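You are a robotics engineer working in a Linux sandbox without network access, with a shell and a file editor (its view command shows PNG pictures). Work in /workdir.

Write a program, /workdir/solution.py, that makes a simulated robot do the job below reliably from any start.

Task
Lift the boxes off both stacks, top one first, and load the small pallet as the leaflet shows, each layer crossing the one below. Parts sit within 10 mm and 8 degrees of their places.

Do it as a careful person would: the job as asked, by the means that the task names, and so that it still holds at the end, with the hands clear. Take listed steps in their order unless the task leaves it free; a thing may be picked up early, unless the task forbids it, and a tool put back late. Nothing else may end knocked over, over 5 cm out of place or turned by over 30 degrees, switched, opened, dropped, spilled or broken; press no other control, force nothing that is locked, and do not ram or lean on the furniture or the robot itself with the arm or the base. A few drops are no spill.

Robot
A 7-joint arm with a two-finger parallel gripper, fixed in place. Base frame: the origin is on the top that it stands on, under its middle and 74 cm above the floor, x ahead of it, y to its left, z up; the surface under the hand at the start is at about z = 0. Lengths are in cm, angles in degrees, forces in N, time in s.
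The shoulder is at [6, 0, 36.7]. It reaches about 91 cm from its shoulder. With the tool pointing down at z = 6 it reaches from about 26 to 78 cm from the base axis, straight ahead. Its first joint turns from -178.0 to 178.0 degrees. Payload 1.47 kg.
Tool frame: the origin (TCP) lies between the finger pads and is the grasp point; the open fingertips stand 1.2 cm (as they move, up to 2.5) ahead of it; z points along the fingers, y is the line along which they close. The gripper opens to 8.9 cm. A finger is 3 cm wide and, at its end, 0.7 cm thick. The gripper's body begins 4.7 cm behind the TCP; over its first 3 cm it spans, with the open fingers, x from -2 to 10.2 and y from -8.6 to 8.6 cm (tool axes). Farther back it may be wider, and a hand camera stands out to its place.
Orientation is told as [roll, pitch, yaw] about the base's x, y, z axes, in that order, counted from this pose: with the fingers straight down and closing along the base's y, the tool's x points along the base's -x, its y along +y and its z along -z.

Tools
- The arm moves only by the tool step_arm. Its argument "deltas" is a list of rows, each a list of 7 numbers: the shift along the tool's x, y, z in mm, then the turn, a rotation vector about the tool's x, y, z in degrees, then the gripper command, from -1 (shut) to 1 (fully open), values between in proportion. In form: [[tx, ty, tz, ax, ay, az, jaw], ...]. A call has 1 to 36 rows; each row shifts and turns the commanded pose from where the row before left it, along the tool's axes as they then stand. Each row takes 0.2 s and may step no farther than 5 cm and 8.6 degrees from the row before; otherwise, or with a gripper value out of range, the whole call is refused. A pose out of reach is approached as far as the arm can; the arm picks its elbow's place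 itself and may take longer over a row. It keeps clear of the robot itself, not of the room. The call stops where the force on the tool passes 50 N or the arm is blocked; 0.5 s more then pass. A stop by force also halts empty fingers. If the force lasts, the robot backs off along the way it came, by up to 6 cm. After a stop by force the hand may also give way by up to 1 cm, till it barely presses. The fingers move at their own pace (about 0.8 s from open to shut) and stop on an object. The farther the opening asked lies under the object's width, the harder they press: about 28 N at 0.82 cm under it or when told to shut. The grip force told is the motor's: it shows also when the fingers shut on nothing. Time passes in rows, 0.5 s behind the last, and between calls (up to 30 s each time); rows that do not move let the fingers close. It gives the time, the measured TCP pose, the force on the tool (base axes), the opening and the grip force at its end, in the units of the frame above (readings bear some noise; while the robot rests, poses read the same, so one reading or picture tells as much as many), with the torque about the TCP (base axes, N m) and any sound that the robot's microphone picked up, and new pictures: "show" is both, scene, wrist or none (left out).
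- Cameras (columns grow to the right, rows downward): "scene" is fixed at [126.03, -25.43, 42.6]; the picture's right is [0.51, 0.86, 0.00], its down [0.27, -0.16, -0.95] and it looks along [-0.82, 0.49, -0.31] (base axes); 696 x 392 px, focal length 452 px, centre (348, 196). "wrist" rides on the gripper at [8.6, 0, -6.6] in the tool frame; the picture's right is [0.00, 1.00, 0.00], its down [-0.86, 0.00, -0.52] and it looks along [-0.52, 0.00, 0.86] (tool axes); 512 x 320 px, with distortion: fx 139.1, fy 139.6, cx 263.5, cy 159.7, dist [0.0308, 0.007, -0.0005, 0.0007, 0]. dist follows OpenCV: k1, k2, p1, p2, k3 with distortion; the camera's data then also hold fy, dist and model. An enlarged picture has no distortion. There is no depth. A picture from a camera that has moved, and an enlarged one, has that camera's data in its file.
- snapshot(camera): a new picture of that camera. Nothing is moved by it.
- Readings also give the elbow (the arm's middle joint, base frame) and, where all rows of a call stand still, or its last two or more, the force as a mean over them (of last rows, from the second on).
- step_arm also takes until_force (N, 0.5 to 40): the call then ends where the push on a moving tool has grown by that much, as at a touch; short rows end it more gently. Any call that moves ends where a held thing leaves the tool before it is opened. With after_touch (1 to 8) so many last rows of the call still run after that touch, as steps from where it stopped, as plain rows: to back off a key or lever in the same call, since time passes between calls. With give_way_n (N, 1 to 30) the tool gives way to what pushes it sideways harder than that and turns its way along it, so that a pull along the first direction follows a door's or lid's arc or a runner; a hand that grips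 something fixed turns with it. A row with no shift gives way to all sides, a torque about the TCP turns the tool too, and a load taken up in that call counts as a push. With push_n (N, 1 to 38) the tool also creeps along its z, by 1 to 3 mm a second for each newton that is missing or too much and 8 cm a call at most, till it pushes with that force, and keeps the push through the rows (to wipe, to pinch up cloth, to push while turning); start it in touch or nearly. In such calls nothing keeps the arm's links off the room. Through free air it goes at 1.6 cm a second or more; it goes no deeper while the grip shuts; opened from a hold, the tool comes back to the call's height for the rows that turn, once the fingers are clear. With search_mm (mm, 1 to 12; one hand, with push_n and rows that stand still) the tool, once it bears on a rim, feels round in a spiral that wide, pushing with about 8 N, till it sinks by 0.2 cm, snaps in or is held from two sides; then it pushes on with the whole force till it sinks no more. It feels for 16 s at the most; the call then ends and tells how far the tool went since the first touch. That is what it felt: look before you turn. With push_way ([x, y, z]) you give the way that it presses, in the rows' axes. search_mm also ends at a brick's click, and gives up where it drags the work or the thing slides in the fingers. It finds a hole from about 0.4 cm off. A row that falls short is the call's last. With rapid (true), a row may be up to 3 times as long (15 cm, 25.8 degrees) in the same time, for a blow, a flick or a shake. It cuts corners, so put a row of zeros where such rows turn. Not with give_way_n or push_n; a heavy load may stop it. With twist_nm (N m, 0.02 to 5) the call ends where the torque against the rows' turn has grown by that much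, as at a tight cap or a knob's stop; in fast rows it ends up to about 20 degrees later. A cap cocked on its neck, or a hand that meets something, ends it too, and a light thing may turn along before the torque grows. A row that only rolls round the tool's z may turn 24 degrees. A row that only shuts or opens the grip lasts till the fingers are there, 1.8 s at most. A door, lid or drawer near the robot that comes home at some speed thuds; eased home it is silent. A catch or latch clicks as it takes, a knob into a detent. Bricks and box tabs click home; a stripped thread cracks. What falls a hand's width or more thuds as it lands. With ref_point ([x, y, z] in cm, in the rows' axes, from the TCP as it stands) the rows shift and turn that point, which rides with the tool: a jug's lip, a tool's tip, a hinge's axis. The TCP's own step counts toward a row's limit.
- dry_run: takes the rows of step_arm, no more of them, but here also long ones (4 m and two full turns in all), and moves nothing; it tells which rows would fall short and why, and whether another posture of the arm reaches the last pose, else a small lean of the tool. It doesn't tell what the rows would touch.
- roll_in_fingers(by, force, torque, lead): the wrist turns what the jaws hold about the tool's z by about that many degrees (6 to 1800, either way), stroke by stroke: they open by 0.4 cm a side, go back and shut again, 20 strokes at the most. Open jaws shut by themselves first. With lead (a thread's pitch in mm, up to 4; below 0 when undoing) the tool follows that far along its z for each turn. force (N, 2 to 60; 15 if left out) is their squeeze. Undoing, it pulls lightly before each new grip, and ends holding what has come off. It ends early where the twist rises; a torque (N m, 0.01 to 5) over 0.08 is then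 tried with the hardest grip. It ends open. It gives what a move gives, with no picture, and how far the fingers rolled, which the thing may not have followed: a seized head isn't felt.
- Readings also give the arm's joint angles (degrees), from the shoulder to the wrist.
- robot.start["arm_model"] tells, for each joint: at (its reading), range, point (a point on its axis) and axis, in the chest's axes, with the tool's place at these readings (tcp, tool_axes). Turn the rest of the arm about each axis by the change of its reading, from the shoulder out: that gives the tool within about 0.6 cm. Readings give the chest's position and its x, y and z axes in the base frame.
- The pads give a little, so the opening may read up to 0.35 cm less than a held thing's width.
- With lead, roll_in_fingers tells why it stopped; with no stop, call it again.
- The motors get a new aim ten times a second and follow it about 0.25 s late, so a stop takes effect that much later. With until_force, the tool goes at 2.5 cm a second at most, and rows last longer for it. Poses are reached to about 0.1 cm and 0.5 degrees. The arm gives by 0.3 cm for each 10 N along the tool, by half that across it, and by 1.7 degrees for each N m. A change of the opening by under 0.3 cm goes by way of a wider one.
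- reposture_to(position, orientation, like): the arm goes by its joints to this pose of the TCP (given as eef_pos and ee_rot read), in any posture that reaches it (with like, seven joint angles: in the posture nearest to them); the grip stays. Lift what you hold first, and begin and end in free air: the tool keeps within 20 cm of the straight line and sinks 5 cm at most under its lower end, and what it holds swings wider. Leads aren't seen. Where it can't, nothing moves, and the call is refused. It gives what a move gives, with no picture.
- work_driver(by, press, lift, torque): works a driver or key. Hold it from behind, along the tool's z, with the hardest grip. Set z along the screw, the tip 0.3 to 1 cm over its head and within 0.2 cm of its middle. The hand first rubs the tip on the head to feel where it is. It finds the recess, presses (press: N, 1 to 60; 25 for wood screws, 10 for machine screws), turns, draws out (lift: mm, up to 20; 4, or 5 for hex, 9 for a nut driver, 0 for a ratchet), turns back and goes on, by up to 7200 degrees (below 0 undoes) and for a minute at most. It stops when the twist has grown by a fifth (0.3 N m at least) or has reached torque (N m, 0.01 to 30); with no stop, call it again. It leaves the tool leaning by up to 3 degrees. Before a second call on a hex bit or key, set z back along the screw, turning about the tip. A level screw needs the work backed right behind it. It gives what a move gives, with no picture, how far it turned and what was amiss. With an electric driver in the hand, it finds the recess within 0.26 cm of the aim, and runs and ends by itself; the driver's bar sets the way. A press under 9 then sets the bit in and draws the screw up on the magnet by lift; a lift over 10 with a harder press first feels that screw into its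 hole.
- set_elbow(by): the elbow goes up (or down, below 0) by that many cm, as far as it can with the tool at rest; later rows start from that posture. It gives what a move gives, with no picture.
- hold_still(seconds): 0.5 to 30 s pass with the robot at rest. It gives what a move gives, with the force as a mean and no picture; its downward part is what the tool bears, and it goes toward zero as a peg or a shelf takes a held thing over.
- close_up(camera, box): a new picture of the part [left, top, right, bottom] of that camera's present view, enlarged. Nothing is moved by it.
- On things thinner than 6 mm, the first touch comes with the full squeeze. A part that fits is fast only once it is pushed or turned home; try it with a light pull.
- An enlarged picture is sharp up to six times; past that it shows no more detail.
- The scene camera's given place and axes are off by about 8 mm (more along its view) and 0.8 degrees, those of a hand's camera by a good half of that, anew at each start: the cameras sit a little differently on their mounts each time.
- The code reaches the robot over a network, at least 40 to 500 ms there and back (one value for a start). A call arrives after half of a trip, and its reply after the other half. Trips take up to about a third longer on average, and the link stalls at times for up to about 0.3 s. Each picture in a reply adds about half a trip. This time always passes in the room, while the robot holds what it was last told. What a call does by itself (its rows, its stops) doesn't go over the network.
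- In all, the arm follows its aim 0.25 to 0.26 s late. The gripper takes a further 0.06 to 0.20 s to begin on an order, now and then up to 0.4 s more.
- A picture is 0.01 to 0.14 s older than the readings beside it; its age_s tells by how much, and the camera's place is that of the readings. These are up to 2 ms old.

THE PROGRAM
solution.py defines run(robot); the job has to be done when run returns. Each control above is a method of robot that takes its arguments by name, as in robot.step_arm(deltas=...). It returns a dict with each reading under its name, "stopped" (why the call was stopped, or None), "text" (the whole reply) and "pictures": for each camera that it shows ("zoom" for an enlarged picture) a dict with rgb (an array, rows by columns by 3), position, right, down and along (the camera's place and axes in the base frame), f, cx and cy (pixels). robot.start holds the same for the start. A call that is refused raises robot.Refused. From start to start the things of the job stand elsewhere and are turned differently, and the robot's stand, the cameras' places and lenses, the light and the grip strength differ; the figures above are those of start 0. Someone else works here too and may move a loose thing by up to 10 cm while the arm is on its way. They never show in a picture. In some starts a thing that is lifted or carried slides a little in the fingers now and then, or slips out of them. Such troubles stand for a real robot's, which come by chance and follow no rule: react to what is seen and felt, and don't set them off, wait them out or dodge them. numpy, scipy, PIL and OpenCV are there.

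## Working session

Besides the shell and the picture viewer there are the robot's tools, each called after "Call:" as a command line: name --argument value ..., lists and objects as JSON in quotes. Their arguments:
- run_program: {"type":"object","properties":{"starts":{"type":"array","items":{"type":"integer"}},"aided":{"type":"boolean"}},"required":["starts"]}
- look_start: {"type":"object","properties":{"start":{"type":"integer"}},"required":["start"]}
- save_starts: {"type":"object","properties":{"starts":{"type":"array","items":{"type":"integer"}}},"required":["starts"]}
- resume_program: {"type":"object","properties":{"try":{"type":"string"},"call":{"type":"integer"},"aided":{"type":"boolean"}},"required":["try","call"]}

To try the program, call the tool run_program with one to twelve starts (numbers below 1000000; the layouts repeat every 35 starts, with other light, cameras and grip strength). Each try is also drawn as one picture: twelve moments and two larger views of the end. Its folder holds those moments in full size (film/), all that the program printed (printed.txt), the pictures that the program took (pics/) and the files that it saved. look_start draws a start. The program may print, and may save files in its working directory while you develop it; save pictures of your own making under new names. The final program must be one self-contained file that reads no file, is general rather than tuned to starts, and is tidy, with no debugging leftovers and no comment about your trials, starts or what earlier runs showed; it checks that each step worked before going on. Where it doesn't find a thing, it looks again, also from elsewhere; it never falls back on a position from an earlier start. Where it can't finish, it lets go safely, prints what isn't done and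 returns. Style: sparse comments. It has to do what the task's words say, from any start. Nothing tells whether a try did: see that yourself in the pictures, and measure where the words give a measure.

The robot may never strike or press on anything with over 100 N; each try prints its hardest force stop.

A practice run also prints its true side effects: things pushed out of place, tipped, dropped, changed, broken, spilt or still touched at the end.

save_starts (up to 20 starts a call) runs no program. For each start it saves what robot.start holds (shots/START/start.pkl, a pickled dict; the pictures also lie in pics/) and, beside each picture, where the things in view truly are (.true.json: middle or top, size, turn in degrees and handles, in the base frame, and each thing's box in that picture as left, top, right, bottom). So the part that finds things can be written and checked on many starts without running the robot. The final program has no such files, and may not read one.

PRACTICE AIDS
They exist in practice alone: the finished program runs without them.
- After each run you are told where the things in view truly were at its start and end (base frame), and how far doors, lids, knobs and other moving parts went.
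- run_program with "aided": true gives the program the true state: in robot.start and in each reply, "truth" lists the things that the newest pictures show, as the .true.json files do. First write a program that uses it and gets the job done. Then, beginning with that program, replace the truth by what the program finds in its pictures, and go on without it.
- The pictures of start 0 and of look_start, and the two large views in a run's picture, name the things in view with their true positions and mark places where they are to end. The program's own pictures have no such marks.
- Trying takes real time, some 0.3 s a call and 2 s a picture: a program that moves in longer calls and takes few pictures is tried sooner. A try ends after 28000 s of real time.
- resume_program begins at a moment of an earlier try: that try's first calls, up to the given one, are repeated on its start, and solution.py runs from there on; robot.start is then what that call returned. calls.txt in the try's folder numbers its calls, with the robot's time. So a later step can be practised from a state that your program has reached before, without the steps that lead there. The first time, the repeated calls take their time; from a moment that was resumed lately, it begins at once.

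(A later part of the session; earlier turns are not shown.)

```bash
cd /workdir; cat dev/p4_eye.py
```

```text
# ---------------------------------------------------------------- finding things

class Eye:
    SURE = 0.6

    def __init__(self, arm, room):
        self.arm, self.room, self.camera = arm, room, Camera()
        self.views, self.just_found = [], None

    def look(self):
        rows, columns = self.arm.robot.start['pictures']['wrist']['rgb'].shape[:2]
        picture = self.arm.robot.close_up(camera='wrist', box=[0, 0, columns, rows])['pictures']['zoom']
        return View(picture, self.camera, self.arm.pose, self.arm.opening)

    def look_at(self, point, distance, twist=0):
        """A list with one view from above the point, or with none where the arm can't get there."""
        arm = self.arm
        for slant in (0, 12, -12, 24, -24, 36, -36):
            pose = (shift(*point) @ turn('z', bearing(point)) @ turn('y', -slant) @ turn('z', twist)
                    @ shift(-7, 0, distance) @ turn('y', -15) @ turn('z', 180) @ DOWN)
            if not 2 < arm.model.spare_reach(pose) < 38 or radius(pose[:3, 3]) < 25 or pose[2, 3] < self.room.skyline() + 6:
                continue
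            _, trails = arm.options([[pose]])
            ease = arm.model.ease(trails, self.room, hand_spheres(OPEN))
            for i in np.argsort(np.abs(trails[:, 0, 2]) / 50 - np.minimum(ease, 4)):
                if ease[i] > 1 and arm.travel(trails[i, 0]):
                    return [self.look()]
        return []

    def sweep(self, point):
        """Views of the point, and then of ever more of the table around it."""
        yield from self.look_at(point * (1, 1, 0), 48)
        for reach, twist, angle in itertools.product((50, 72, 32), (0, 90), (-35, 35, 0)):
            spot = shift(SHOULDER[0]) @ turn('z', bearing(point) + angle) @ shift(reach)
            yield from self.look_at(spot[:3, 3], 48, twist)

    def vacant(self, points):
        gaps = [block.distance(points - (0, 0, 1)) for block in self.room.blocks()]
        return (radius(points) < 92) & (self.room.table.distance(points) < 0) & (np.min(gaps, 0) > -0.1)

    def survey(self):
        pallet = self.find_pallet()
        self.room.things.append(pallet)
        for angle in (-35, 35):
            self.views += self.look_at((shift(SHOULDER[0]) @ turn('z', bearing(pallet.centre) + angle) @ shift(52))[:3, 3], 48)
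        self.map_table(pallet)
        wide, = self.find(Block('wide', shift(z=16.9)), 1, pallet.centre)
        self.room.things += self.columns_under(wide)
        tops = self.find_columns(pallet.centre)
        blocks = [pallet, wide, *tops]
        adjust(blocks, [(view, block, *view.edges(block, 0.3, self.room.blocks(block)))
                        for view in self.views for block in blocks], camera=self.camera)

    def find_pallet(self):
        """Finds the pallet, and from several views of it how the camera sits on its mount."""
        ahead = shift(SHOULDER[0]) @ turn('z', bearing(self.arm.pose[:3, 3])) @ shift(48)
        for first in self.sweep(ahead[:3, 3]):
            self.camera.balance(first.image)
            for score, pallet in scan(Block('pallet', shift(z=1.55)), [first], STAND, self.vacant)[:1]:
                if score < self.SURE:
                    continue
                self.views, seen = [first], []
                for twist in (90, 0, -90):
                    self.views += self.look_at(pallet.centre, 32, twist)
                for view in self.views:
                    own = Block('pallet', pallet.pose)
                    if locate(own, [view], STAND, (2, 2, 4)) > self.SURE:
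                        seen.append((view, pallet, *view.edges(own, 0.3, STAND)))
                if len(seen) > 2:
                    adjust([pallet], seen, camera=self.camera)
                    return pallet
        raise Trouble('the pallet was not found')

    def find_leaflet(self, pallet):
        """A list with the leaflet, or with nothing if it doesn't stand on the table."""
        sheet, more = Block('leaflet', shift(z=13.3) @ turn('x', 60)), self.sweep(pallet.centre)
        for least in (self.SURE, self.SURE, 0.55, 0.5):
            found = scan(sheet, self.views, STAND, lambda points: pallet.distance(points) < 50)
            if found and found[0][0] > least:
                return [found[0][1]]
            self.views += itertools.islice(more, 2)
        return []

    def note_table(self, views):
        for view in views:
            self.room.bare |= view.likeness(GROUND, 'table', STAND) > 0.6

    def map_table(self, pallet):
        """Finds the table's outline. The pallet lies square to it near the front, and a wall stands at the back."""
        leaflets, frame = self.find_leaflet(pallet), shift(z=-pallet.centre[2]) @ pallet.pose
        self.note_table(self.views)
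        patches = ndimage.label(ndimage.binary_opening(self.room.bare, np.ones((3, 3))))[0]
        top = apply(inv(frame), GROUND[patches == np.bincount(patches[patches > 0]).argmax()])
        back = apply(inv(frame), leaflets[0].centre[None])[0, 1] if leaflets else (top.min(0) + top.max(0))[1] / 2
        if back < 0:
            frame, top = frame @ turn('z', 180), -top
        low, high = top.min(0), np.maximum(top.max(0), (0, abs(back) + 15, 0))
        self.room.table = Block('table', frame @ shift(*(low + high) / 2), high - low + (10, 0, 200))
        self.room.fixtures += [*leaflets, Block('wall', frame @ shift(0, high[1] + 5), (240, 10, 130))]

    def columns_under(self, wide):
        """The two columns run one way or the other: the table can't show through the right pair."""
        pairs = [[Block('brown', wide.pose @ turn('z', angle) @ shift(0, y, -4.9)) for y in (-4.65, 4.65)]
                 for angle in (0, 90)]
        bodies = [np.array([apply(shift(z=height - 9.6) @ box.pose, box.skin((27, 12, 1)) * 0.97)
                            for box in pair for height in (0.1, 0.5, 1, 2, 4, 7, 10)]) for pair in pairs]
        beside = [(wide.pose @ turn('z', angle) @ shift(22))[:3, 3] * (1, 1, 0) for angle in range(0, 360, 90)]
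        blue = np.zeros(2)
        for views in itertools.chain([self.views], (self.look_at(point, 34) for point in sorted(beside, key=radius))):
            blue += [sum((view.blueness(points, STAND) > 0.1).sum() for view in views) for points in bodies]
            likely = blue < 2 * blue.min() + 10
            if not likely.all():
                break
        return [box for pair in itertools.compress(pairs, likely) for top in pair for box in [top, *self.column_under(top)]]

    @staticmethod
    def column_under(top):
        return [Block(kind, shift(z=-4.8 * level) @ top.pose) for level, kind in enumerate(LAYERS) if level]

    def find_columns(self, point):
        tops = self.find(Block('brown', shift(z=12)), 2, point)
        for top in tops:
            self.room.things += self.column_under(top)
        return tops

    def uncover(self, point):
        """Enters the columns that the wide box has stood on."""
        self.room.things = [thing for thing in self.room.things
                            if thing.kind not in LAYERS or np.linalg.norm((thing.centre - point)[:2]) > 8]
        self.views = []
        self.find_columns(point)

    def find(self, shape, count, point):
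        """Picks things like the shape out from afar, checks each from close by and enters it in the room."""
        found, more = [], self.sweep(point)
        while True:
            hits = scan(shape, self.views[-8:], self.room.blocks(), self.vacant) if self.views else []
            for score, block in hits[:count + 1]:
                if score > 0.5 and self.vacant(block.centre) and (self.check(block) or self.check(block, 90)):
                    self.room.things.append(block)
                    found.append(block)
                    if len(found) == count:
                        return found
            self.views.append(next(more, None))
            if self.views[-1] is None:
                raise Trouble(f'a {shape.kind} box was not found')

    def look_down(self, point, distance, twist=0, offsets=((0, 6), (0, -6))):
        """Views from above the point and a little aside of it."""
        distance, frame = max(distance, self.room.skyline() + 10 - point[2]), turn('z', bearing(point))[:3, :2]
        views = [view for offset in offsets for view in self.look_at(point + frame @ offset, distance, twist)]
        self.note_table(views)
        return views

    def look_round(self, point):
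        return self.look_down(point, 22, offsets=((0, 14), (13, 4), (2, -14), (-13, -3), (0, 0)))

    def check(self, box, twist=0, least=SURE):
        views = self.look_down(box.centre, 20 + box.half[1], twist)
        self.views += views
        return bool(views) and self.confirm(box, views, least)

    def confirm(self, box, views, least=SURE):
        """Tells whether the box shows about where it is thought to be, and if so puts its pose right."""
        seen, others = Block(box.kind, box.pose), self.room.blocks(box)
        fits = [(locate(seen, views, others), seen)]
        for along in (-6, -3, 3, 6) if fits[0][0] < 0.85 else ():
            slid = Block(box.kind, seen.pose @ shift(along))
            fits.append((locate(slid, views, others) - 0.05, slid))
        score, seen = best_of(fits)
        if score > least:
            box.pose = seen.pose
        return score > least

    def recover(self, box):
        """Finds a box again that may have been moved or have fallen."""
        self.views, self.just_found = [], box
        if tilt_of(box.pose) < 1 and self.check(box, least=0.85):
            return
        for offset in (0, 0), (0, 22), (0, -22), (20, 0), (-20, 0):
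            point = box.centre + turn('z', bearing(box.centre))[:3, :2] @ offset
            views = self.look_round(point)
            score, seen = hunt(box, views, self.room, point, 26) if views else (0, box)
            if score > 0.5:
                if np.linalg.norm((seen.centre - point)[:2]) > 6:
                    views = self.look_round(seen.centre) or views
                score, seen = hunt(box, views, self.room, seen.centre, 4)
            if score > self.SURE:
                return self.enter(box, seen, views)
        raise Trouble(f'a {box.kind} box was not found')

    def enter(self, box, seen, views):
        """Takes over the pose in which a lost box was seen; what it stood on may have gone along."""
        below, before = self.room.beneath(box), box.pose
        floors = np.array([0] + [thing.top for thing in self.room.things if thing is not box]) + box.half[2]
        level = floors[np.abs(floors - seen.centre[2]).argmin()]
        box.pose = shift(*seen.centre[:2], level) @ turn('z', yaw_of(seen.pose))
        if steps_needed(box.pose, seen.pose, 0.8, 8) > 1 or not self.confirm(box, views):
            box.pose = seen.pose
        elif self.room.distance(apply(box.pose, box.skin((5, 3, 1)) * 0.5 - (0, 0, 3)), [box]).min() > 0.3:
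            for thing in below:
                thing.pose = box.pose @ inv(before) @ thing.pose

    def face(self, kind, pose, size, anywhere=False):
        """The true pose of a face that should lie there, square to the fingers; None if it doesn't show.

        It may have slid down, and just after the grip it may lie anywhere along its length.
        """
        def guess(x=0.0, down=0.0):
            moved = shift(z=-down) @ pose @ shift(x)
            beyond = apply(inv(moved), views[0].pose[None, :3, 3])[0, 0]
            return Block(kind, moved, size, np.sign(beyond) * (abs(beyond) > size[0] / 2 + 1.5))

        views = [self.look()]
        same, near = guess(), guess()
        fits = [(support(same, views, []) + 0.08, same), (refine(near, views, [], HELD) + 0.04, near)]
        for x, down, slant, doubt in [(0, 0.8, 6, 0), (0, 2.2, 6, 0), (0, 0, 30, 0.04),
                                      *((x, 0, 6, 0.07) for x in (-2, 2, -4.5, 4.5) if anywhere)]:
            if best_of(fits)[0] < 1 - doubt:
                off = guess(x, down)
                score = locate(off, views, [], (1.5 if x else 0.6, 1, slant), HELD)
                fits.append((score - doubt - 0.005 * min(tilt_of(inv(pose) @ off.pose), 10), off))
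        score, seen = best_of(fits)
        return seen.pose @ shift(y=-(inv(pose) @ seen.pose)[1, 3]) if score > self.SURE else None
```

```bash
cd /workdir; cat dev/p5_plan.py; cat dev/x_dev.py dev/x_drop.py dev/mm.sh dev/ed.py dev/g.sh
```

```text
# ---------------------------------------------------------------- planning

class WideMove:
    """One way to take the wide box by an edge and to lay it down, far edge first.

    The box's frame is turned so that the hand comes along its x.
    """
    FACE = shift(-7) @ turn('z', 90) @ turn('x', -90)
    CREEP = 0.25   # the far edge slides on while the near one comes down

    def __init__(self, source, hold, place, tilt):
        self.source, self.hold, self.place, self.tilt = source, hold, place, tilt

    @property
    def depth(self):
        return 9.5 + apply(self.hold, np.array([[x, 0, tip_ahead(5)] for x in (-1.5, 1.5)]))[:, 0].max()

    @property
    def take(self):
        return self.source @ self.hold

    @property
    def before(self):
        return self.take @ shift(z=-self.depth - 3)

    @property
    def land(self):
        return self.tipped(self.tilt) @ self.hold

    def tipped(self, angle):
        return self.place @ shift(9.5 - self.CREEP, 0, -2.5) @ turn('y', angle) @ shift(-9.5, 0, 2.5)

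    def opened(self, pose, opening, before=5):
        """The pose that leaves the lower fingertip where it is while the hand opens."""
        return pose @ shift(0, np.sign(self.hold[2, 1]) * (opening - before) / 2, tip_ahead(before) - tip_ahead(opening))

    def lowering(self, pose):
        """The near edge goes down its arc on the lower finger, which then draws out."""
        height = self.depth * np.sin(np.radians(self.tilt)) + 0.9
        angles = np.linspace(self.tilt, np.degrees(np.arcsin(height / 19)), 5)
        arc = np.vstack([apply(self.tipped(angle), np.array([[-9.5, 0, -2.5]])) for angle in angles])
        stops = [shift(*(point - arc[0])) @ pose for point in arc[1:]]
        return stops + [shift(*(-(self.depth + 1.5) * self.place[:3, 0])) @ stops[-1]]

    @property
    def route(self):
        *_, low, out = self.lowering(self.opened(self.land, OPEN))
        return [raised(self.before, 28), self.before, self.take, raised(self.take, 25),
                shift(z=12) @ self.land, self.land, low, out, raised(out, 22)]


def best_first(arm, choices, but, spheres=None, sideways=False):
    """Of (merit, route, label), those that the arm can follow: their labels and first postures, the best first."""
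    if not choices:
        return []
    which, trails = arm.options([route for _, route, _ in choices], sideways)
    ease = arm.model.ease(trails, arm.room, spheres, but)
    merit = np.array([choices[i][0] for i in which]) + np.minimum(ease, 4) - np.abs(np.diff(trails, axis=1)).sum((1, 2)) / 400
    return [(choices[which[i]][2], trails[i, 0]) for i in np.argsort(-merit) if ease[i] > 0.5]


def plan_wide(arm, room, box, place):
    hand, choices = hand_spheres(OPEN), []
    for side, skew, roll in itertools.product(range(0, 360, 90), (0, -20, 20, -38, 38), (-90, 90)):
        source = box.pose @ turn('z', side)
        depths = np.arange(2.6 - 1.5 * abs(np.sin(np.radians(skew))), 1.3, -0.1)
        holds = np.array([shift(depth - 9.5) @ turn('z', skew) @ shift(-tip_ahead(5)) @ turn('y', 90) @ turn('z', roll)
                          for depth in depths])
        lower_tip = np.array([[x, -np.sign(roll) * 3.2, tip_ahead(5), 0] for x in (-1.5, 0, 1.5)])
        fits = np.minimum(room.clearance(source @ holds, lower_tip, [box]) + 0.3,
                          room.clearance(source @ holds, hand[BEHIND_PADS])) > 0.7
        if not fits.any():
            continue
        depth, hold = depths[fits][0], holds[fits][0]
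        laden = np.vstack([hand[BEHIND_PADS], np.pad(apply(inv(hold), box.skin((5, 5, 2))), ((0, 0), (0, 1)))])
        for heading, tilt in itertools.product(range(0, 360, 90), (24, 33, 42)):
            move = WideMove(source, hold, place @ turn('z', heading), tilt)
            route = move.route
            if arm.model.spare_reach(np.array(route)).min() < 0.5:
                continue
            gap = min(room.clearance(line(*route[:2]), hand).min(),
                      room.clearance(line(*route[1:4]), hand[BEHIND_PADS], [box]).min(),
                      room.clearance(line(*route[3:6], count=7), laden, [box, *room.of_kind('pallet')]).min(),
                      room.clearance(line(*route[5:]), hand[BEHIND_PADS], [box]).min())
            if gap > 0.5:
                choices.append((2 * min(gap, 2) + 2 * depth - abs(skew) / 30 - tilt / 15, route, move))
    return best_first(arm, sorted(choices, key=lambda choice: -choice[0])[:60], [box], sideways=True)


def plan_sliding(arm, room, box, pushes):
    """Ways to slide a box: the wide one with the flanks of the fingers, a carton with their tips on its top.

    A push is told by its merit, the place where the touched point is to end (x leads the way) and its length.
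    """
    openings, choices = (OPEN, 6, 3.5) if box.kind == 'wide' else (3.5,), []
    for (merit, point, length), opening, lean, flip in itertools.product(pushes, openings, (0, 20, 40, 52, 60), (0, 180)):
        hand, depth = hand_spheres(opening), 3.4 - lean / 28 if box.kind == 'wide' else 0
        end = point @ turn('y', lean) @ shift(-1.5, 0, tip_ahead(opening) - depth) @ turn('z', flip) @ DOWN
        start = shift(*(-(length + 1 - lean / 120) * point[:3, 0])) @ end
        route = [arm.at_height(start, room.skyline() + 4), shift(z=4) @ start, start, end]
        gap = min(room.clearance(line(*route), hand, [box]).min(), room.clearance(line(*route[:3]), hand[BEHIND_PADS]).min())
        if gap > 0.6 and arm.model.spare_reach(np.array(route)).min() > 0.3:
            choices.append((merit + min(gap, 2) + opening / 2 - lean / 20, route, (opening, *route[1:])))
    return best_first(arm, choices, [box], hand_spheres(OPEN)[HOUSING])


def plan_centring(arm, room, box, place):
    """The wide box is pushed on the side that sticks out most."""
    pushes = []
    for side in range(0, 360, 90):
        frame = place @ turn('z', side)
        seen = inv(frame) @ box.pose
        excess = 4.8 * abs(np.sin(np.radians(wrap(yaw_of(seen), 90)))) - seen[0, 3]
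        pushes += [(10 * excess, frame @ shift(-9.5, seen[1, 3], 2.5), excess)] * int(excess > 0.25)
    return plan_sliding(arm, room, box, pushes)


def plan_dragging(arm, room, box):
    """A carton on the table is drawn to where the hand has more room or more reach."""
    def gap(way, height=2.6):
        return room.distance(apply(box.pose, box.skin((9, 5, 3))) * (1, 1, 0) + way + (0, 0, height), [box]).min()

    def comfort(way):
        return gap(way) + min(gap(way, 12), 9) / 2 - max(0, abs(radius(box.centre + way) - 52) - 20)

    pushes = []
    for heading, length in itertools.product(range(0, 360, 30), (3, 5, 8, 12)):
        frame = shift(*box.centre[:2], box.top) @ turn('z', yaw_of(box.pose) + heading)
        way = length * frame[:3, 0]
        gain, narrowest = comfort(way) - comfort(0) - length / 10, min(gap(way * i / 6) for i in range(7))
        if gain > 0.5 and narrowest > min(gap(0) - 0.2, 0.5) and room.table.distance(box.centre + way) < -10:
            pushes += [(gain - 2 * ahead, frame @ shift(ahead + length), length) for ahead in (0, 1, 2, 4)
                       if box.distance((frame @ shift(ahead + 1, 0, -1))[:3, 3]) < 0]
    return plan_sliding(arm, room, box, sorted(pushes, key=lambda push: -push[0])[:50]) if box.top < 6 else []


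def slots(pallet, kind):
    corner = shift(LAYERS[kind] * (5.6 + GAP) / 2, (13 + GAP) / 2, 4.15 + 4.8 * ORDER.index(kind))
    return [pallet.pose @ turn('z', angle) @ corner for angle in range(0, 360, 90)]


def misfit(box, place):
    """Up to 1 counts as well placed."""
    angle = wrap(yaw_of(box.pose) - yaw_of(place), 90 if box.kind == 'wide' else 180)
    return max(np.linalg.norm(box.centre - place[:3, 3]) / 0.45, abs(angle) / 3.5, tilt_of(box.pose) / 6)


class Grip:
    """A way to take a carton from above, with one of its sides up: off its middle, pitched along it, rolled across it."""

    def __init__(self, side, offset, flip, pitch, roll):
        self.frame, self.offset, self.roll, self.hand = inv(side), offset, roll, np.sign(roll) or 1
        self.length, self.breadth, self.height = np.abs(side[:3, :3]) @ CARTON
        self.lean = turn('y', pitch) @ turn('z', flip) @ DOWN
        deepest, slope = 4.2 - 1.5 * np.sin(np.radians(abs(pitch))), np.radians(abs(roll))
        self.overlap = min(3.2, deepest * np.cos(slope) - self.breadth * np.sin(slope))
        weak = max(0, 2.4 - self.overlap)
        self.cost = abs(offset) * (0.5 + 2 * weak) + (pitch / 25) ** 2 + abs(pitch) / 30 + abs(roll) / 3 + 3 * weak
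        self.slant, self.opening = (pitch, roll), np.clip(self.width(roll) + 1.7, RELEASE, OPEN)
        self.pads = hand_spheres(self.opening)[PADS]
        self.take, self.hold = self.pose(roll), self.pose(0)
        self.lifted = shift(*(self.frame[:3, 1:3] @ (-roll / 16, 2.5))) @ self.take

    def width(self, roll):
        return (self.breadth + self.overlap * np.sin(np.radians(abs(roll)))) / np.cos(np.radians(roll))

    def pose(self, roll):
        """The tool in the carton's frame. A carton taken aslant swings flat about its upper edge."""
        width = self.width(roll)
        return (self.frame @ shift(self.offset, self.hand * self.breadth / 2, self.height / 2) @ turn('x', roll)
                @ shift(0, -self.hand * width / 2, -self.overlap) @ self.lean @ shift(z=-tip_ahead(width)))

    def held(self, opening):
        rolls = np.linspace(0, abs(self.roll), 9)
        return self.pose(self.hand * np.interp(opening + 0.05, self.width(rolls), rolls))

    def suits(self, box):
        """It has to bear the carton's torque, and the camera has to see an upright carton's top."""
        return (self.overlap > 0.55 and abs(self.offset) < min(5.4 * self.overlap / WEIGHTS[box.kind], self.length / 2 - 1.5)
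                and (box.tumbled or apply(self.hold, CAMERA)[0, 2] > 4.4))


@functools.cache
def grips_for(side):
    ways = itertools.product((0, 90) if side > 3 else (0,), either_way(1.8, 3, 4.5), (0, 180),
                             either_way(15, 30, 45), either_way(8, 14, 19, 23, 26, 29, 32))
    return [Grip(turn('z', across) @ SIDES[side], *way) for across, *way in ways]


def carry_height(room, box, start, end):
    """How high the middle of the carton has to pass over what lies along its way."""
    way = np.array([(*point, z) for point in np.linspace(start[:2, 3], end[:2, 3], 16) for z in range(2, 28, 4)])
    near = [block.top for block in room.blocks(box) if block.top < 35 and block.distance(way).min() < 9]
    return max(near + [start[2, 3] - 2.4, end[2, 3] - 2.4]) + (9.5 if box.tumbled else 4.9)


def plan_carton(arm, room, box, places):
    """Ways to bring the carton to one of the places, the best first: the grip, the place and the first posture."""
    if not places:
        return []
    sides = np.flatnonzero(SIDES[:, 2, :3] @ box.pose[2, :3] > 0.55) if box.tumbled else [0]
    grips = [grip for side in sides for grip in grips_for(side) if grip.suits(box)]
    takes, holds = box.pose @ np.array([grip.take for grip in grips]), np.array([grip.hold for grip in grips])
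    hand = hand_spheres(OPEN)

    def strain(poses, backs, pads):
        but = [box] + [thing for thing in room.things if thing.top < poses[0, 2, 3] - 1 and not box.tumbled]
        gap = np.min([np.minimum(room.clearance(poses @ shift(z=-back), pads, but) + 0.4,
                                 room.clearance(poses @ shift(z=-back), hand[BEHIND_PADS], [box] * (poses is not takes)))
                      for back in backs], 0)
        spare = arm.model.spare_reach(poses)
        return np.where((gap > 0.6) & (spare > 0.3) & (poses[:, 2, 2] < -0.4),
                        3 * np.maximum(0, 1.5 - gap) + np.maximum(0, 2 - spare) + np.maximum(0, spare - 42), np.inf)

    ends = [place @ turn('z', end) for place in places for end in (0, 180)]
    twists = [abs(wrap(yaw_of(end) - bearing(end[:3, 3]) - yaw_of(box.pose) + bearing(box.centre))) for end in ends]
    inboard = takes[:, :3, 0] @ turn('z', bearing(box.centre))[:3, 0] < -0.5
    costs = np.array([strain(end @ holds, [0], hand_spheres(RELEASE)[PADS]) + twist / 120
                      + (radius(box.centre) > FAR) * radius(end[:3, 3]) / 4 for end, twist in zip(ends, twists)])
    costs += strain(takes, [0, 4, 8], np.array([grip.pads for grip in grips]))
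    costs += [grip.cost + 3 * box.balked.count(grip.slant) for grip in grips] + inboard
    costs[costs > np.sort(costs, axis=0)[1]] = np.inf
    order = np.argsort(costs, axis=None)[:min(np.isfinite(costs).sum(), 400)]
    found = []
    for first in range(0, len(order), 25):
        batch, routes = list(zip(*np.unravel_index(order[first:first + 25], costs.shape))), []
        if found and found[0][0] < costs[batch[0]] + 0.5:
            break
        for e, g in batch:
            take, put, height = takes[g], ends[e] @ holds[g], carry_height(room, box, box.pose, ends[e])
            routes.append([arm.at_height(take @ shift(z=-8.5), room.skyline() + 4), take @ shift(z=-8.5), take,
                           arm.at_height(take, take[2, 3] + height - box.centre[2]),
                           shift(z=height - ends[e][2, 3]) @ put, put, put @ shift(z=-8)])
        which, trails = arm.options(routes)
        for i, trail, ease in zip(which, trails, arm.model.ease(trails, room, hand[HOUSING], [box])):
            e, g = batch[i]
            if ease > 0.3:
                cost = costs[e, g] + 2 * max(0, 2.5 - ease) + np.abs(trail[:, [2, 6]]).max(0).sum() / 300
                found.append((cost, (grips[g], ends[e]), trail[0]))
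        found.sort(key=lambda entry: entry[0])
    return [entry[1:] for entry in found]


def plan_setting_down(arm, room, box):
    """Ways to set a carton on the open table: upright, else on end where it can be righted next, else as it lies."""
    def rests(side):
        rise = shift(z=np.abs(side[2, :3]) @ box.half - box.half[2])
        return [place @ rise @ turn('z', angle) @ side for place in places for angle in range(0, 360, 90)]

    places, home = room.open_places(box), box.pose
    plans = plan_carton(arm, room, box, rests(SIDES[0]))
    if plans or not box.tumbled:
        return plans
    for on_end in rests(SIDES[4]):
        plans = plan_carton(arm, room, box, [on_end])
        box.pose = on_end
        leads_on = plans and plan_carton(arm, room, box, rests(SIDES[0]))
        box.pose = home
        if leads_on:
            return plans
    elsewhere = [pose for pose in rests(SIDES[(SIDES[:, 2, :3] @ home[2, :3]).argmax()]) if box.distance(pose[:3, 3]) > 5]
    return plan_carton(arm, room, box, elsewhere[:8]) or plan_carton(arm, room, box, elsewhere[8:])


# DEV harness
import pickle, time, traceback
np.set_printoptions(precision=2, suppress=True, linewidth=250)
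KIND={'wide':'wide','brow':'brown','whit':'white','gree':'green','smal':'pallet'}
class D: f=None; truth=[]; pics=[]; arm=None; fits=[]; last={}
def log(*a):
    print('%.0f'%D.arm.reading['clock'],*a,file=D.f,flush=True)
def truth_err(kind,pose,size=None):
    if kind=='wide' and size is not None and size[1]<3: pose=pose@inv(WideMove.FACE)
    T=[t for t in D.truth if KIND.get(t['name'][:4])==kind]
    if not T: return 'no truth'
    t=min(T,key=lambda t:np.linalg.norm(t['centre']-pose[:3,3]))
    e=pose[:3,3]-t['centre']
    return 'err %.2f %s yaw %.1f tilt %.0f/%s'%(np.linalg.norm(e),e,wrap(yaw_of(pose)-t['yaw'],90 if kind=='wide' else 180),tilt_of(pose),t['tilt'])
_look=Eye.look
def look(self):
    rows, columns = self.arm.robot.start['pictures']['wrist']['rgb'].shape[:2]
    r=self.arm.robot.close_up(camera='wrist', box=[0, 0, columns, rows]); D.truth=r.get('truth',[])
    p=r['pictures']['zoom']; D.pics.append((p,self.arm.pose,self.arm.opening,D.truth,self.arm.reading['clock']))
    v=View(p,self.camera,self.arm.pose,self.arm.opening); v.n=len(D.pics)-1
    return v
Eye.look=look
_locate=locate
def locate(block,views,others,spans=(1.5,1.5,8),ways=FLAT):
    p0=block.pose; s=_locate(block,views,others,spans,ways)
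    import sys
    who=sys._getframe(1).f_code.co_name
    if who!='scan' or s>0.5:
        d=difference(p0,block.pose)
        log('    %s<%s %s pic %s sup %.2f moved %s %s | %s'%(who,sys._getframe(2).f_code.co_name,block.kind,[v.n for v in views],s,d[0]@p0[:3,:3],d[1].round(0),truth_err(block.kind,block.pose,block.half) if who!='scan' else block.centre))
    if who!='scan':
        c=views[0].camera
        D.fits.append(dict(who=who+'<'+sys._getframe(2).f_code.co_name,kind=block.kind,size=2*block.half,start=p0,end=block.pose,pics=[v.n for v in views],others=[(o.kind,o.pose,2*o.half) for o in others],spans=spans,ways=ways,mount=c.mount,cast=c.cast,sup=s))
    return s
_hunt=hunt
def hunt(box,views,room,point,span):
    s,b=_hunt(box,views,room,point,span); c=views[0].camera
    log('    hunt',box.kind,'pic',[v.n for v in views],'span',span,'score %.2f'%s,b.centre,'up',b.pose[2,:3],truth_err(b.kind,b.pose))
    D.fits.append(dict(who='hunt',kind=box.kind,size=2*box.half,start=shift(*point),end=b.pose,pics=[v.n for v in views],others=[(o.kind,o.pose,2*o.half) for o in room.blocks(box)],spans=span,ways=None,mount=c.mount,cast=c.cast,sup=s))
    return s,b
def traced(cls,name,describe=lambda *a:''):
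    f=getattr(cls,name)
    def g(self,*a,**k):
        log(name,describe(self,*a))
        try: return f(self,*a,**k)
        except Trouble as e:
            if not getattr(e,'told',0):
                e.told=1; r=D.arm.reading; tb=traceback.extract_tb(e.__traceback__)
                log('!! TROUBLE',e,'|',[t.line[:60] for t in tb if t.name not in('g','go')][-1],r['eef_pos'],'o',r['opening'],'F',r['contact_force'],r.get('sound',''))
            raise
    setattr(cls,name,g)
traced(Job,'carry_carton',lambda s,b,g,p:'%s %s o%g R%d p%.0f -> %s q %s'%(b.kind,b.centre,g.offset,g.roll,np.degrees(np.arcsin(-g.lean[0,2])),p[:2,3],D.arm.joints[0].round().astype(int)))
for n in('turn_carton','carry_wide','push','drag','let_go','inspect','load_wide','load_layer'): traced(Job,n)
for n in('survey','recover','find','map_table'): traced(Eye,n)
_begin=Job.begin
def begin(self,plans):
    p=_begin(self,plans)
    if isinstance(p,WideMove): log('   wide plan depth %.1f tilt %d skew %.0f heading %.0f'%(p.depth,p.tilt,np.degrees(np.arctan2(p.hold[1,2],p.hold[0,2])),wrap(yaw_of(p.place)-yaw_of(self.pallet.pose))),D.arm.joints[0].round())
    return p
Job.begin=begin
_play=Arm.play
def play(self,poses,jaws=None,**k):
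    ok=_play(self,poses,jaws,**k); r=self.reading
    if r.get('sound') or (not ok and k.get('until_force',9)>2.6): log('      stop:',(r['stopped'] or '')[:70],r['eef_pos'],'goal',poses[-1][:3,3],'F',r['contact_force'],'o',r['opening'],r.get('sound') or '')
    return ok
Arm.play=play
_init=Job.__init__
class Spy:
    def __init__(s,r): s.r=r
    def __getattr__(s,n): return getattr(s.r,n)
    def reposture_to(s,**k):
        try: return s.r.reposture_to(**k)
        except s.r.Refused as e:
            log('      refused',str(e)[:200],D.arm.joints[0].round(),np.round(k['like']),np.round(k['position'])); raise
def init(self,robot):
    _init(self,Spy(robot)); D.arm=self.arm; D.job=self
Job.__init__=init
def verdict(robot):
    T={}
    for src in [p[3] for p in D.pics[:8]]+[robot.snapshot(camera='scene').get('truth',[])]:
        for t in src:
            if 'pallet' in t['name'][:12] and 'leaf' not in t['name']: T['pallet']=t
    if not T: return
    pal=Block('pallet',shift(*T['pallet']['centre'])@turn('z',T['pallet']['yaw'])); out=[]
    S=robot.snapshot(camera='scene').get('truth',[])+robot.snapshot(camera='wrist').get('truth',[])
    for kind in ORDER:
        places=[pal.pose@shift(z=4.05)] if kind=='wide' else [s@shift(-LAYERS[kind]*0.125,-0.125) for s in slots(pal,kind)]
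        seen=[t for t in S if KIND.get(t['name'][:4])==kind]; es=[]
        for p in places:
            t=min(seen,key=lambda t:np.linalg.norm(t['centre']-p[:3,3]),default=None)
            es.append('-' if t is None else '%.2f/%.0f'%(np.linalg.norm((t['centre']-p[:3,3])[:2])+max(0,abs(t['centre'][2]-p[2,3])-.3),abs(wrap(t['yaw']-yaw_of(p),90 if kind=='wide' else 180))+t['tilt']))
        out.append(kind[0]+' '+' '.join(es))
    log('VERDICT pallet',(D.job.pallet.centre-pal.centre)[:2],' | '.join(out))
_run=run
def run(robot):
    D.f=open('log.txt','w'); D.pics=[]; D.fits=[]; t=time.process_time()
    try: _run(robot)
    except Exception as e: log(traceback.format_exc()); print('CRASH',repr(e)[:100])
    finally:
        try: verdict(robot)
        except Exception as e: log('no verdict',repr(e))
        c=D.job.eye.camera; log('END cpu %.0f pics %d'%(time.process_time()-t,len(D.pics)),D.job.undone,'mount',*difference(np.eye(4),c.mount),'cast',c.cast,[(b.kind,b.centre,2*b.half) for b in D.job.room.fixtures[2:]+[D.job.room.table]])
        pickle.dump((D.pics,D.fits),open('pics.pkl','wb'))
_choose=Job.choose
def choose(self,tasks):
    r=self.room; D.nstate=getattr(D,'nstate',0)+1
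    if any(b.tumbled or b.top<6 and b.kind!='green' for b,_ in tasks):
        B=lambda b:(b.kind,b.pose,2*b.half)
        pickle.dump(dict(q=self.arm.joints,aim=self.arm.aim,things=[B(b) for b in r.things],fix=[B(b) for b in r.fixtures],table=B(r.table),bare=r.bare,tasks=[(r.things.index(b),p) for b,p in tasks],start={k:v for k,v in self.arm.robot.start.items() if k not in('pictures','truth')}),open('state%d.pkl'%self.arm.reading['clock'],'wb'))
    return _choose(self,tasks)
Job.choose=choose
_cu=Eye.columns_under
def columns_under(self,wide):
    n=len(D.pics); r=_cu(self,wide); log('   columns',len(r),'extra pics',len(D.pics)-n,truth_err('brown',r[0].pose)); return r
Eye.columns_under=columns_under


# DEV: lays some cartons down tumbled, to practise the righting
_pick=Job.pick
SCEN={}
def pick(self,box,grip,place):
    h=_pick(self,box,grip,place); arm=self.arm
    if box.tumbled or getattr(box,'done',0): return h
    box.done=1; self.n=getattr(self,'n',0)+1
    seed=int(abs(arm.robot.start['eef_pos'][0]*100)); rng=np.random.default_rng(seed+self.n)
    if self.n not in (1+seed%4,5+seed//4%4,9+seed//16%4): return h
    spots=self.room.open_places(box)
    if not spots: log('no spot'); return h
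    mode=rng.choice(['side','side','end','high'])
    spot=spots[0]@turn('z',rng.uniform(-60,60)); hold=grip.held(arm.opening); found=None
    if mode=='high':   # beside the load
        d=(box.centre-self.pallet.centre)*(1,1,0); spot=shift(*(self.pallet.centre*(1,1,0)+d/np.linalg.norm(d)*rng.uniform(9,14)),)@shift(z=h-3)@turn('z',yaw_of(box.pose))
        cands=[spot@hold]
    else:
        cands=[shift(z=6 if mode=='side' else 7)@spot@turn('z',z)@(turn('x',s*58) if mode=='side' else turn('y',s*72))@hold for z in (0,90,180,270) for s in (1,-1)]
    for c in sorted(cands,key=lambda c:steps_needed(arm.aim,c,99,1)):
        route=[raised(arm.aim,30),raised(c,32),c]; tr,miss=arm.model.follow(arm.joints,np.array([route]))
        if miss[0]<0.2 and arm.model.ease(tr,self.room,hand_spheres(6),[box])[0]>0.7: found=route; break
    if found is None: log('no drop route',mode); return h
    arm.go(*found,step=2.5); arm.grip(OPEN); arm.go(raised(arm.aim@shift(z=-5),24),step=2); arm.grip(0); log('DROPPED',mode,box.kind,c[:3,3])
    box.pose=shift(*c[:2,3],box.centre[2])@turn('z',yaw_of(box.pose))
    raise Trouble('dropped for practice')
Job.pick=pick
#!/bin/sh
# mm.sh EVENTS K...
ev=$1; shift; cp /workdir/solution.py /workdir/tmp/mock_solution.py
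echo "$@" | tr ' ' '\n' | OMP_NUM_THREADS=1 xargs -P2 -n1 python3 /workdir/dev/mock.py "$ev" 2>&1 | stdbuf -oL cut -c1-260
def sub(f,a,b):
    s=open('/workdir/dev/'+f).read(); assert s.count(a)==1,(f,a,s.count(a)); open('/workdir/dev/'+f,'w').write(s.replace(a,b))
def between(f,a,b,new):
    s=open('/workdir/dev/'+f).read(); i=s.index(a); j=s.index(b,i) if b else len(s); open('/workdir/dev/'+f,'w').write(s[:i]+new+s[j:])
#!/bin/sh
for r in /workdir/runs/$1*; do echo "== $(basename $r) refused $(grep -c refused $r/log.txt) carries $(grep -c ' carry_carton ' $r/log.txt) $(cat $r/printed.txt | head -2)"; grep -E "!!|stop:|END|Trace| push |VERDICT" $r/log.txt | sed 's/ mount.*//' | cut -c1-${2:-200} | head -${3:-14}; done
```

```bash
cd /workdir; ls runs | tail -20; ls runs/027_start232; cat dev/mock.py | head -150
```

```text
024_start167
024_start170
024_start171
024_start172
025_start24
026_start175
026_start176
026_start178
026_start179
026_start180
026_start191
026_start197
026_start199
026_start204
027_start177
027_start203
027_start208
027_start209
027_start232
027_start239
calls.txt
film
film.png
log.txt
pics
pics.pkl
printed.txt
solution.py
"""Crude kinematic stand-in with a ray-cast camera, to exercise rarely used paths offline."""
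import sys,pickle,time,os,traceback
import numpy as np
src=open('/workdir/tmp/mock_solution.py').read(); exec(src); exec(open('/workdir/dev/x_layouts.py').read())
COL={'wide':(190,175,130),'brown':(180,142,95),'white':(215,215,208),'green':(68,122,85),'pallet':(170,158,134),'leaflet':(200,200,192),'table':(75,103,126),'plate':(40,40,42),'wall':(130,140,148)}
NAME={'wide':'wide flat','brown':'brown g','white':'white c','green':'green f','pallet':'small pallet'}
class Mock:
    class Refused(Exception): pass
    def __init__(s,k,seed,events):
        s.rng=np.random.default_rng(seed); s.start=pickle.load(open(f'/workdir/shots/{k}/start.pkl','rb')); s.K=Kinematics(s.start); T=LAYOUTS[k]
        s.things=[Block(KIND[t['name'][:4]],shift(*t['centre'])@turn('z',t['yaw'])) for t in T if t['name'][:4] in KIND]
        s.pal=P=[t for t in s.things if t.kind=='pallet'][0]; bench=s.bench=shift(*P.centre[:2])@turn('z',yaw_of(P.pose)); L=[t for t in T if 'leaflet' in t['name']]
        lp=shift(*L[0]['centre'][:2])@turn('z',L[0]['yaw']) if L else bench@shift(16,30)
        s.fix=[Block('leaflet',lp@shift(0,-1.5,13.3)@turn('x',60)),Block('wall',bench@shift(0,61),(240,10,130)),Block('table',bench@shift(-2,16,-2),(140,80,4))]
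        s.q=np.array([s.start['joint angles']],float); s.aim=s.tool; s.open=OPEN; s.held=None; s.clock=0; s.events=dict(events); s.picks=0; s.notes=[]; s.due=None; s.worst=9
    tool=property(lambda s:s.K.forward(s.q)[0][0])
    def read(s,stopped=None,**k):
        t=s.tool; return dict(eef_pos=t[:3,3].round(2).tolist(),ee_rot=Rotation.from_matrix((t@DOWN)[:3,:3]).as_euler('xyz',degrees=True).tolist(),opening=s.open,stopped=stopped,text='',clock=s.clock,contact_force=[0,0,0],truth=[dict(name=NAME[b.kind],centre=b.centre.copy(),yaw=yaw_of(b.pose),tilt=round(tilt_of(b.pose))) for b in s.things],**{'joint angles':s.q[0].tolist()},**k)
    def gap(s,pts,but): return np.min([b.distance(pts) for b in s.things+s.fix if b not in but],0)
    def drop(s,b,roll=0):
        b.pose=b.pose@turn('x',roll); side=SIDES[(SIDES[:,2,:3]@b.pose[2,:3]).argmax()]; b.pose=shift(*b.centre)@turn('z',yaw_of(b.pose@inv(side)))@side
        h=np.abs(b.pose[2,:3])@b.half
        for _ in range(60):
            pts=apply(b.pose,b.skin((9,5,5))*0.97)*(1,1,0); under=[(t.top,t) for t in s.things if t is not b and t.centre[2]<b.centre[2] and t.distance(pts+(0,0,t.centre[2])).min()<0]
            top,t=max(under,key=lambda u:u[0],default=(0,None))
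            if t is None or min(u.distance(np.append(b.centre[:2],u.centre[2])) for z,u in under if z>top-0.5)<0.6: break
            d=(b.centre-t.centre)*(1,1,0); b.pose=shift(*d/np.linalg.norm(d)*0.5)@b.pose
        b.pose=shift(z=top+h-b.centre[2])@b.pose
    def jaws(s,w):
        t=s.tool
        if s.held and w>s.open+0.2:
            b=s.held[0]; s.held=None
            if b.kind=='wide' and tilt_of(b.pose)>5:
                far=apply(b.pose,b.skin((3,3,2))); c=apply(b.pose,np.array([[0,0,-2.5]]))[0]; low=far[np.argsort(far[:,2])[:3]].mean(0); d=(c-low)*(1,1,0); b.pose=shift(*(low+d/np.linalg.norm(d)*9.25+s.rng.normal(0,.3,3)+(0,0,3)))@turn('z',yaw_of(shift()@b.pose)); s.ghost=b
            s.drop(b)
        if s.held: return
        if w<3:
            for b in s.things:
                p=apply(t,np.array([[0,y,tip_ahead(6)-0.3] for y in np.linspace(-s.open/2,s.open/2,41)])); ins=b.distance(p)<0
                if b.kind!='pallet' and ins.any() and not(ins[0] or ins[-1]):
                    ax=np.abs(t[:3,1]@b.pose[:3,:3]).argmax(); y=b.pose[:3,ax]*np.sign(b.pose[:3,ax]@t[:3,1]); R=np.eye(4); R[:3,:3]=Rotation.align_vectors([t[:3,1]],[y])[0].as_matrix()
                    c=b.centre.copy(); pose=shift(*c)@R@shift(*-c)@b.pose; rel=inv(t)@pose; rel[1,3]=0; s.held=(b,rel); s.open=2*b.half[ax]; s.picks+=1; s.due=s.events.pop(s.picks,None); s.since=0; s.lifted=False; return
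        s.open=w
    ghost=None
    def put(s,pose):
        s.q=s.K.approach(s.q,pose[None],8)[0]
        if s.held: s.held[0].pose=s.tool@s.held[1]
    def touch(s):
        h=hand_spheres(s.open); but=[s.held[0]] if s.held else [s.ghost]; pts=apply(s.tool,h[:,:3]); g=(s.gap(pts,but)-h[:,3]).min()
        if s.held and s.lifted: b=s.held[0]; g=min(g,s.gap(apply(b.pose,b.skin((14,7,2))),but).min())
        return g
    def step_arm(s,deltas,until_force=None,push_n=None,push_way=None):
        assert 1<=len(deltas)<=36
        for r in deltas:
            assert np.linalg.norm(r[:3])<=50 and np.linalg.norm(r[3:6])<=8.6 and abs(r[6])<=1.0001,r
            a=s.aim; b=a@nudge(np.r_[np.array(r[:3])/10,r[3:6]]); s.jaws((r[6]+1)/2*OPEN); n=int(np.linalg.norm(r[:3])/(1.5 if until_force else 15))+1; s.clock+=0.2
            for i in range(n):
                g0=s.touch() if until_force else 0; p0=s.tool; s.aim=between(a,b,(i+1)/n); s.put(s.aim); d=(s.tool-p0)[:3,3]
                if s.held: s.since+=np.linalg.norm(d); s.lifted|=s.since>6
                if (push_n or until_force and until_force>=12) and not s.held and abs(d[2])<0.05:
                    h=hand_spheres(s.open); pts=apply(s.tool,h[:,:3])
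                    for t in s.things:
                        if t.kind!='pallet' and (t.distance(pts)-h[:,3]).min()<0.05: t.pose=shift(*d[:2])@t.pose
                    continue
                g=s.touch()
                if until_force and g<-0.03 and g<g0: return s.read('force')
                if g<-0.5 and not until_force and s.worst>g+0.3: s.worst=g; s.notes.append('HIT %.1f at %.0fs'%(g,s.clock))
            if s.held and s.due and s.since>s.due[1]:
                e,_,*a=s.due; s.due=None; box=s.held[0]; s.notes.append('%s %s at %.0fs'%(e,box.kind,s.clock))
                if e=='slide': s.held=(box,s.held[1]@shift(a[0],0,a[1])@turn('y',a[2]))
                else:
                    s.held=None; s.open=0.0; box.pose=shift(*s.rng.normal(0,1,2))@box.pose@turn('z',s.rng.normal(0,15)); s.drop(box,*a); s.notes[-1]+=' -> %s'%box.centre.round()
        s.clock+=0.6; return s.read()
    def reposture_to(s,position,orientation,like):
        for q in np.linspace(s.q[0],like,12):
            s.q=q[None]
            if s.touch()<-0.3: s.notes.append('HIT swing %.0fs'%s.clock); break
        s.q=np.array([like]); s.aim=s.tool; s.clock+=2.5; s.ghost=None
        for b in s.things:
            if 'move' in s.events and b.kind=='green' and b.top<6 and s.picks>=s.events['move'] and b.distance(s.aim[:3,3]*(1,1,0))<8:
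                old=b.pose
                for _ in range(50):
                    b.pose=shift(*(turn('z',s.rng.uniform(0,360))[:3,0]*s.rng.uniform(4,10)))@old@turn('z',s.rng.normal(0,10))
                    if s.gap(apply(b.pose,b.skin((9,5,1))),[b]).min()>0.5 and STAND[0].distance(apply(b.pose,b.skin())).min()>0.5 and radius(b.centre)<83: s.notes.append('moved to %s'%b.centre.round()); break
                else: b.pose=old
                del s.events['move']
        return s.read()
    def snapshot(s,camera): return s.read()
    def close_up(s,camera,box):
        t=s.tool; R=np.array([[0,1,0],[-.857,0,-.515],[-.515,0,.857]]).T; R=t[:3,:3]@R; e=apply(t,CAMERA)[0]; f=145.
        rays=plane(np.arange(512)-256.,np.arange(320)-160.,f).reshape(-1,3)@R.T; depth=np.full(len(rays),1e9); rgb=np.tile(np.float32([185,190,205]),(len(rays),1))
        P=s.pal; parts=[b for b in s.things if b is not P]+s.fix+STAND[:1]+[Block('pallet',P.pose@shift(x,0,1.3),(3.2,20,0.5)) for x in np.linspace(-8.4,8.4,5)]+[Block('plate',P.pose@shift(z=-1),(19,19,1))]
        for b in parts:
            o=(e-b.centre)@b.pose[:3,:3]; r=(rays@b.pose[:3,:3]).T+1e-9; a,c=(-b.half-o)[:,None]/r,(b.half-o)[:,None]/r; near=np.minimum(a,c); t0=near.max(0); hit=(t0<np.maximum(a,c).min(0))&(t0>0)&(t0<depth)
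            depth[hit]=t0[hit]; ax=near[:,hit].argmax(0); rgb[hit]=np.array(COL[b.kind])*(0.55+0.45*np.abs(b.pose[2,ax]))[:,None]
            if b.kind in LAYERS:
                p=o[:,None]+r[:,hit]*t0[hit]; along=np.where(ax==0,p[1],p[0]); half=np.where(ax==0,2.8,6.5); c=rgb[hit]
                c[(ax<2)&(np.abs(p[2]+1.83)<0.24)]=(230,230,230) if b.kind=='green' else (50,60,110)
                c[(ax<2)&(np.abs(p[2]-0.5)<0.6)&(np.abs(along)<half*.75)&(along%0.7<0.25)]=(230,230,230) if b.kind=='green' else (30,30,30); rgb[hit]=c
        im=cv2.GaussianBlur(rgb.reshape(320,512,3),(0,0),0.6)+s.rng.normal(0,1.5,(320,512,3))
        return s.read(pictures={'zoom':dict(rgb=im.clip(0,255).astype(np.uint8),position=e,right=R[:,0],down=R[:,1],along=R[:,2],f=f,cx=256.,cy=160.)})
if __name__=='__main__':
    ev=eval(sys.argv[1])
    for k in map(int,sys.argv[2:]):
        os.makedirs(f'/workdir/tmp/m{k}',exist_ok=True); os.chdir(f'/workdir/tmp/m{k}'); rng=np.random.default_rng(k+int(os.environ.get('SEED',0))); t=time.time()
        m=Mock(k%35,k,ev(rng) if callable(ev) else ev); run(m); L=open('log.txt').read().splitlines()
        v=[l for l in L if 'VERDICT' in l]; worst=max(float(x.split('/')[0]) for x in v[0].split(']')[1].split() if '/' in x) if v else -1
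        print(k,'%.0fs'%(time.time()-t),'worst %.2f'%worst,'troubles',sum('!!' in l for l in L),'push',sum(' push ' in l for l in L),m.notes,flush=True)
```

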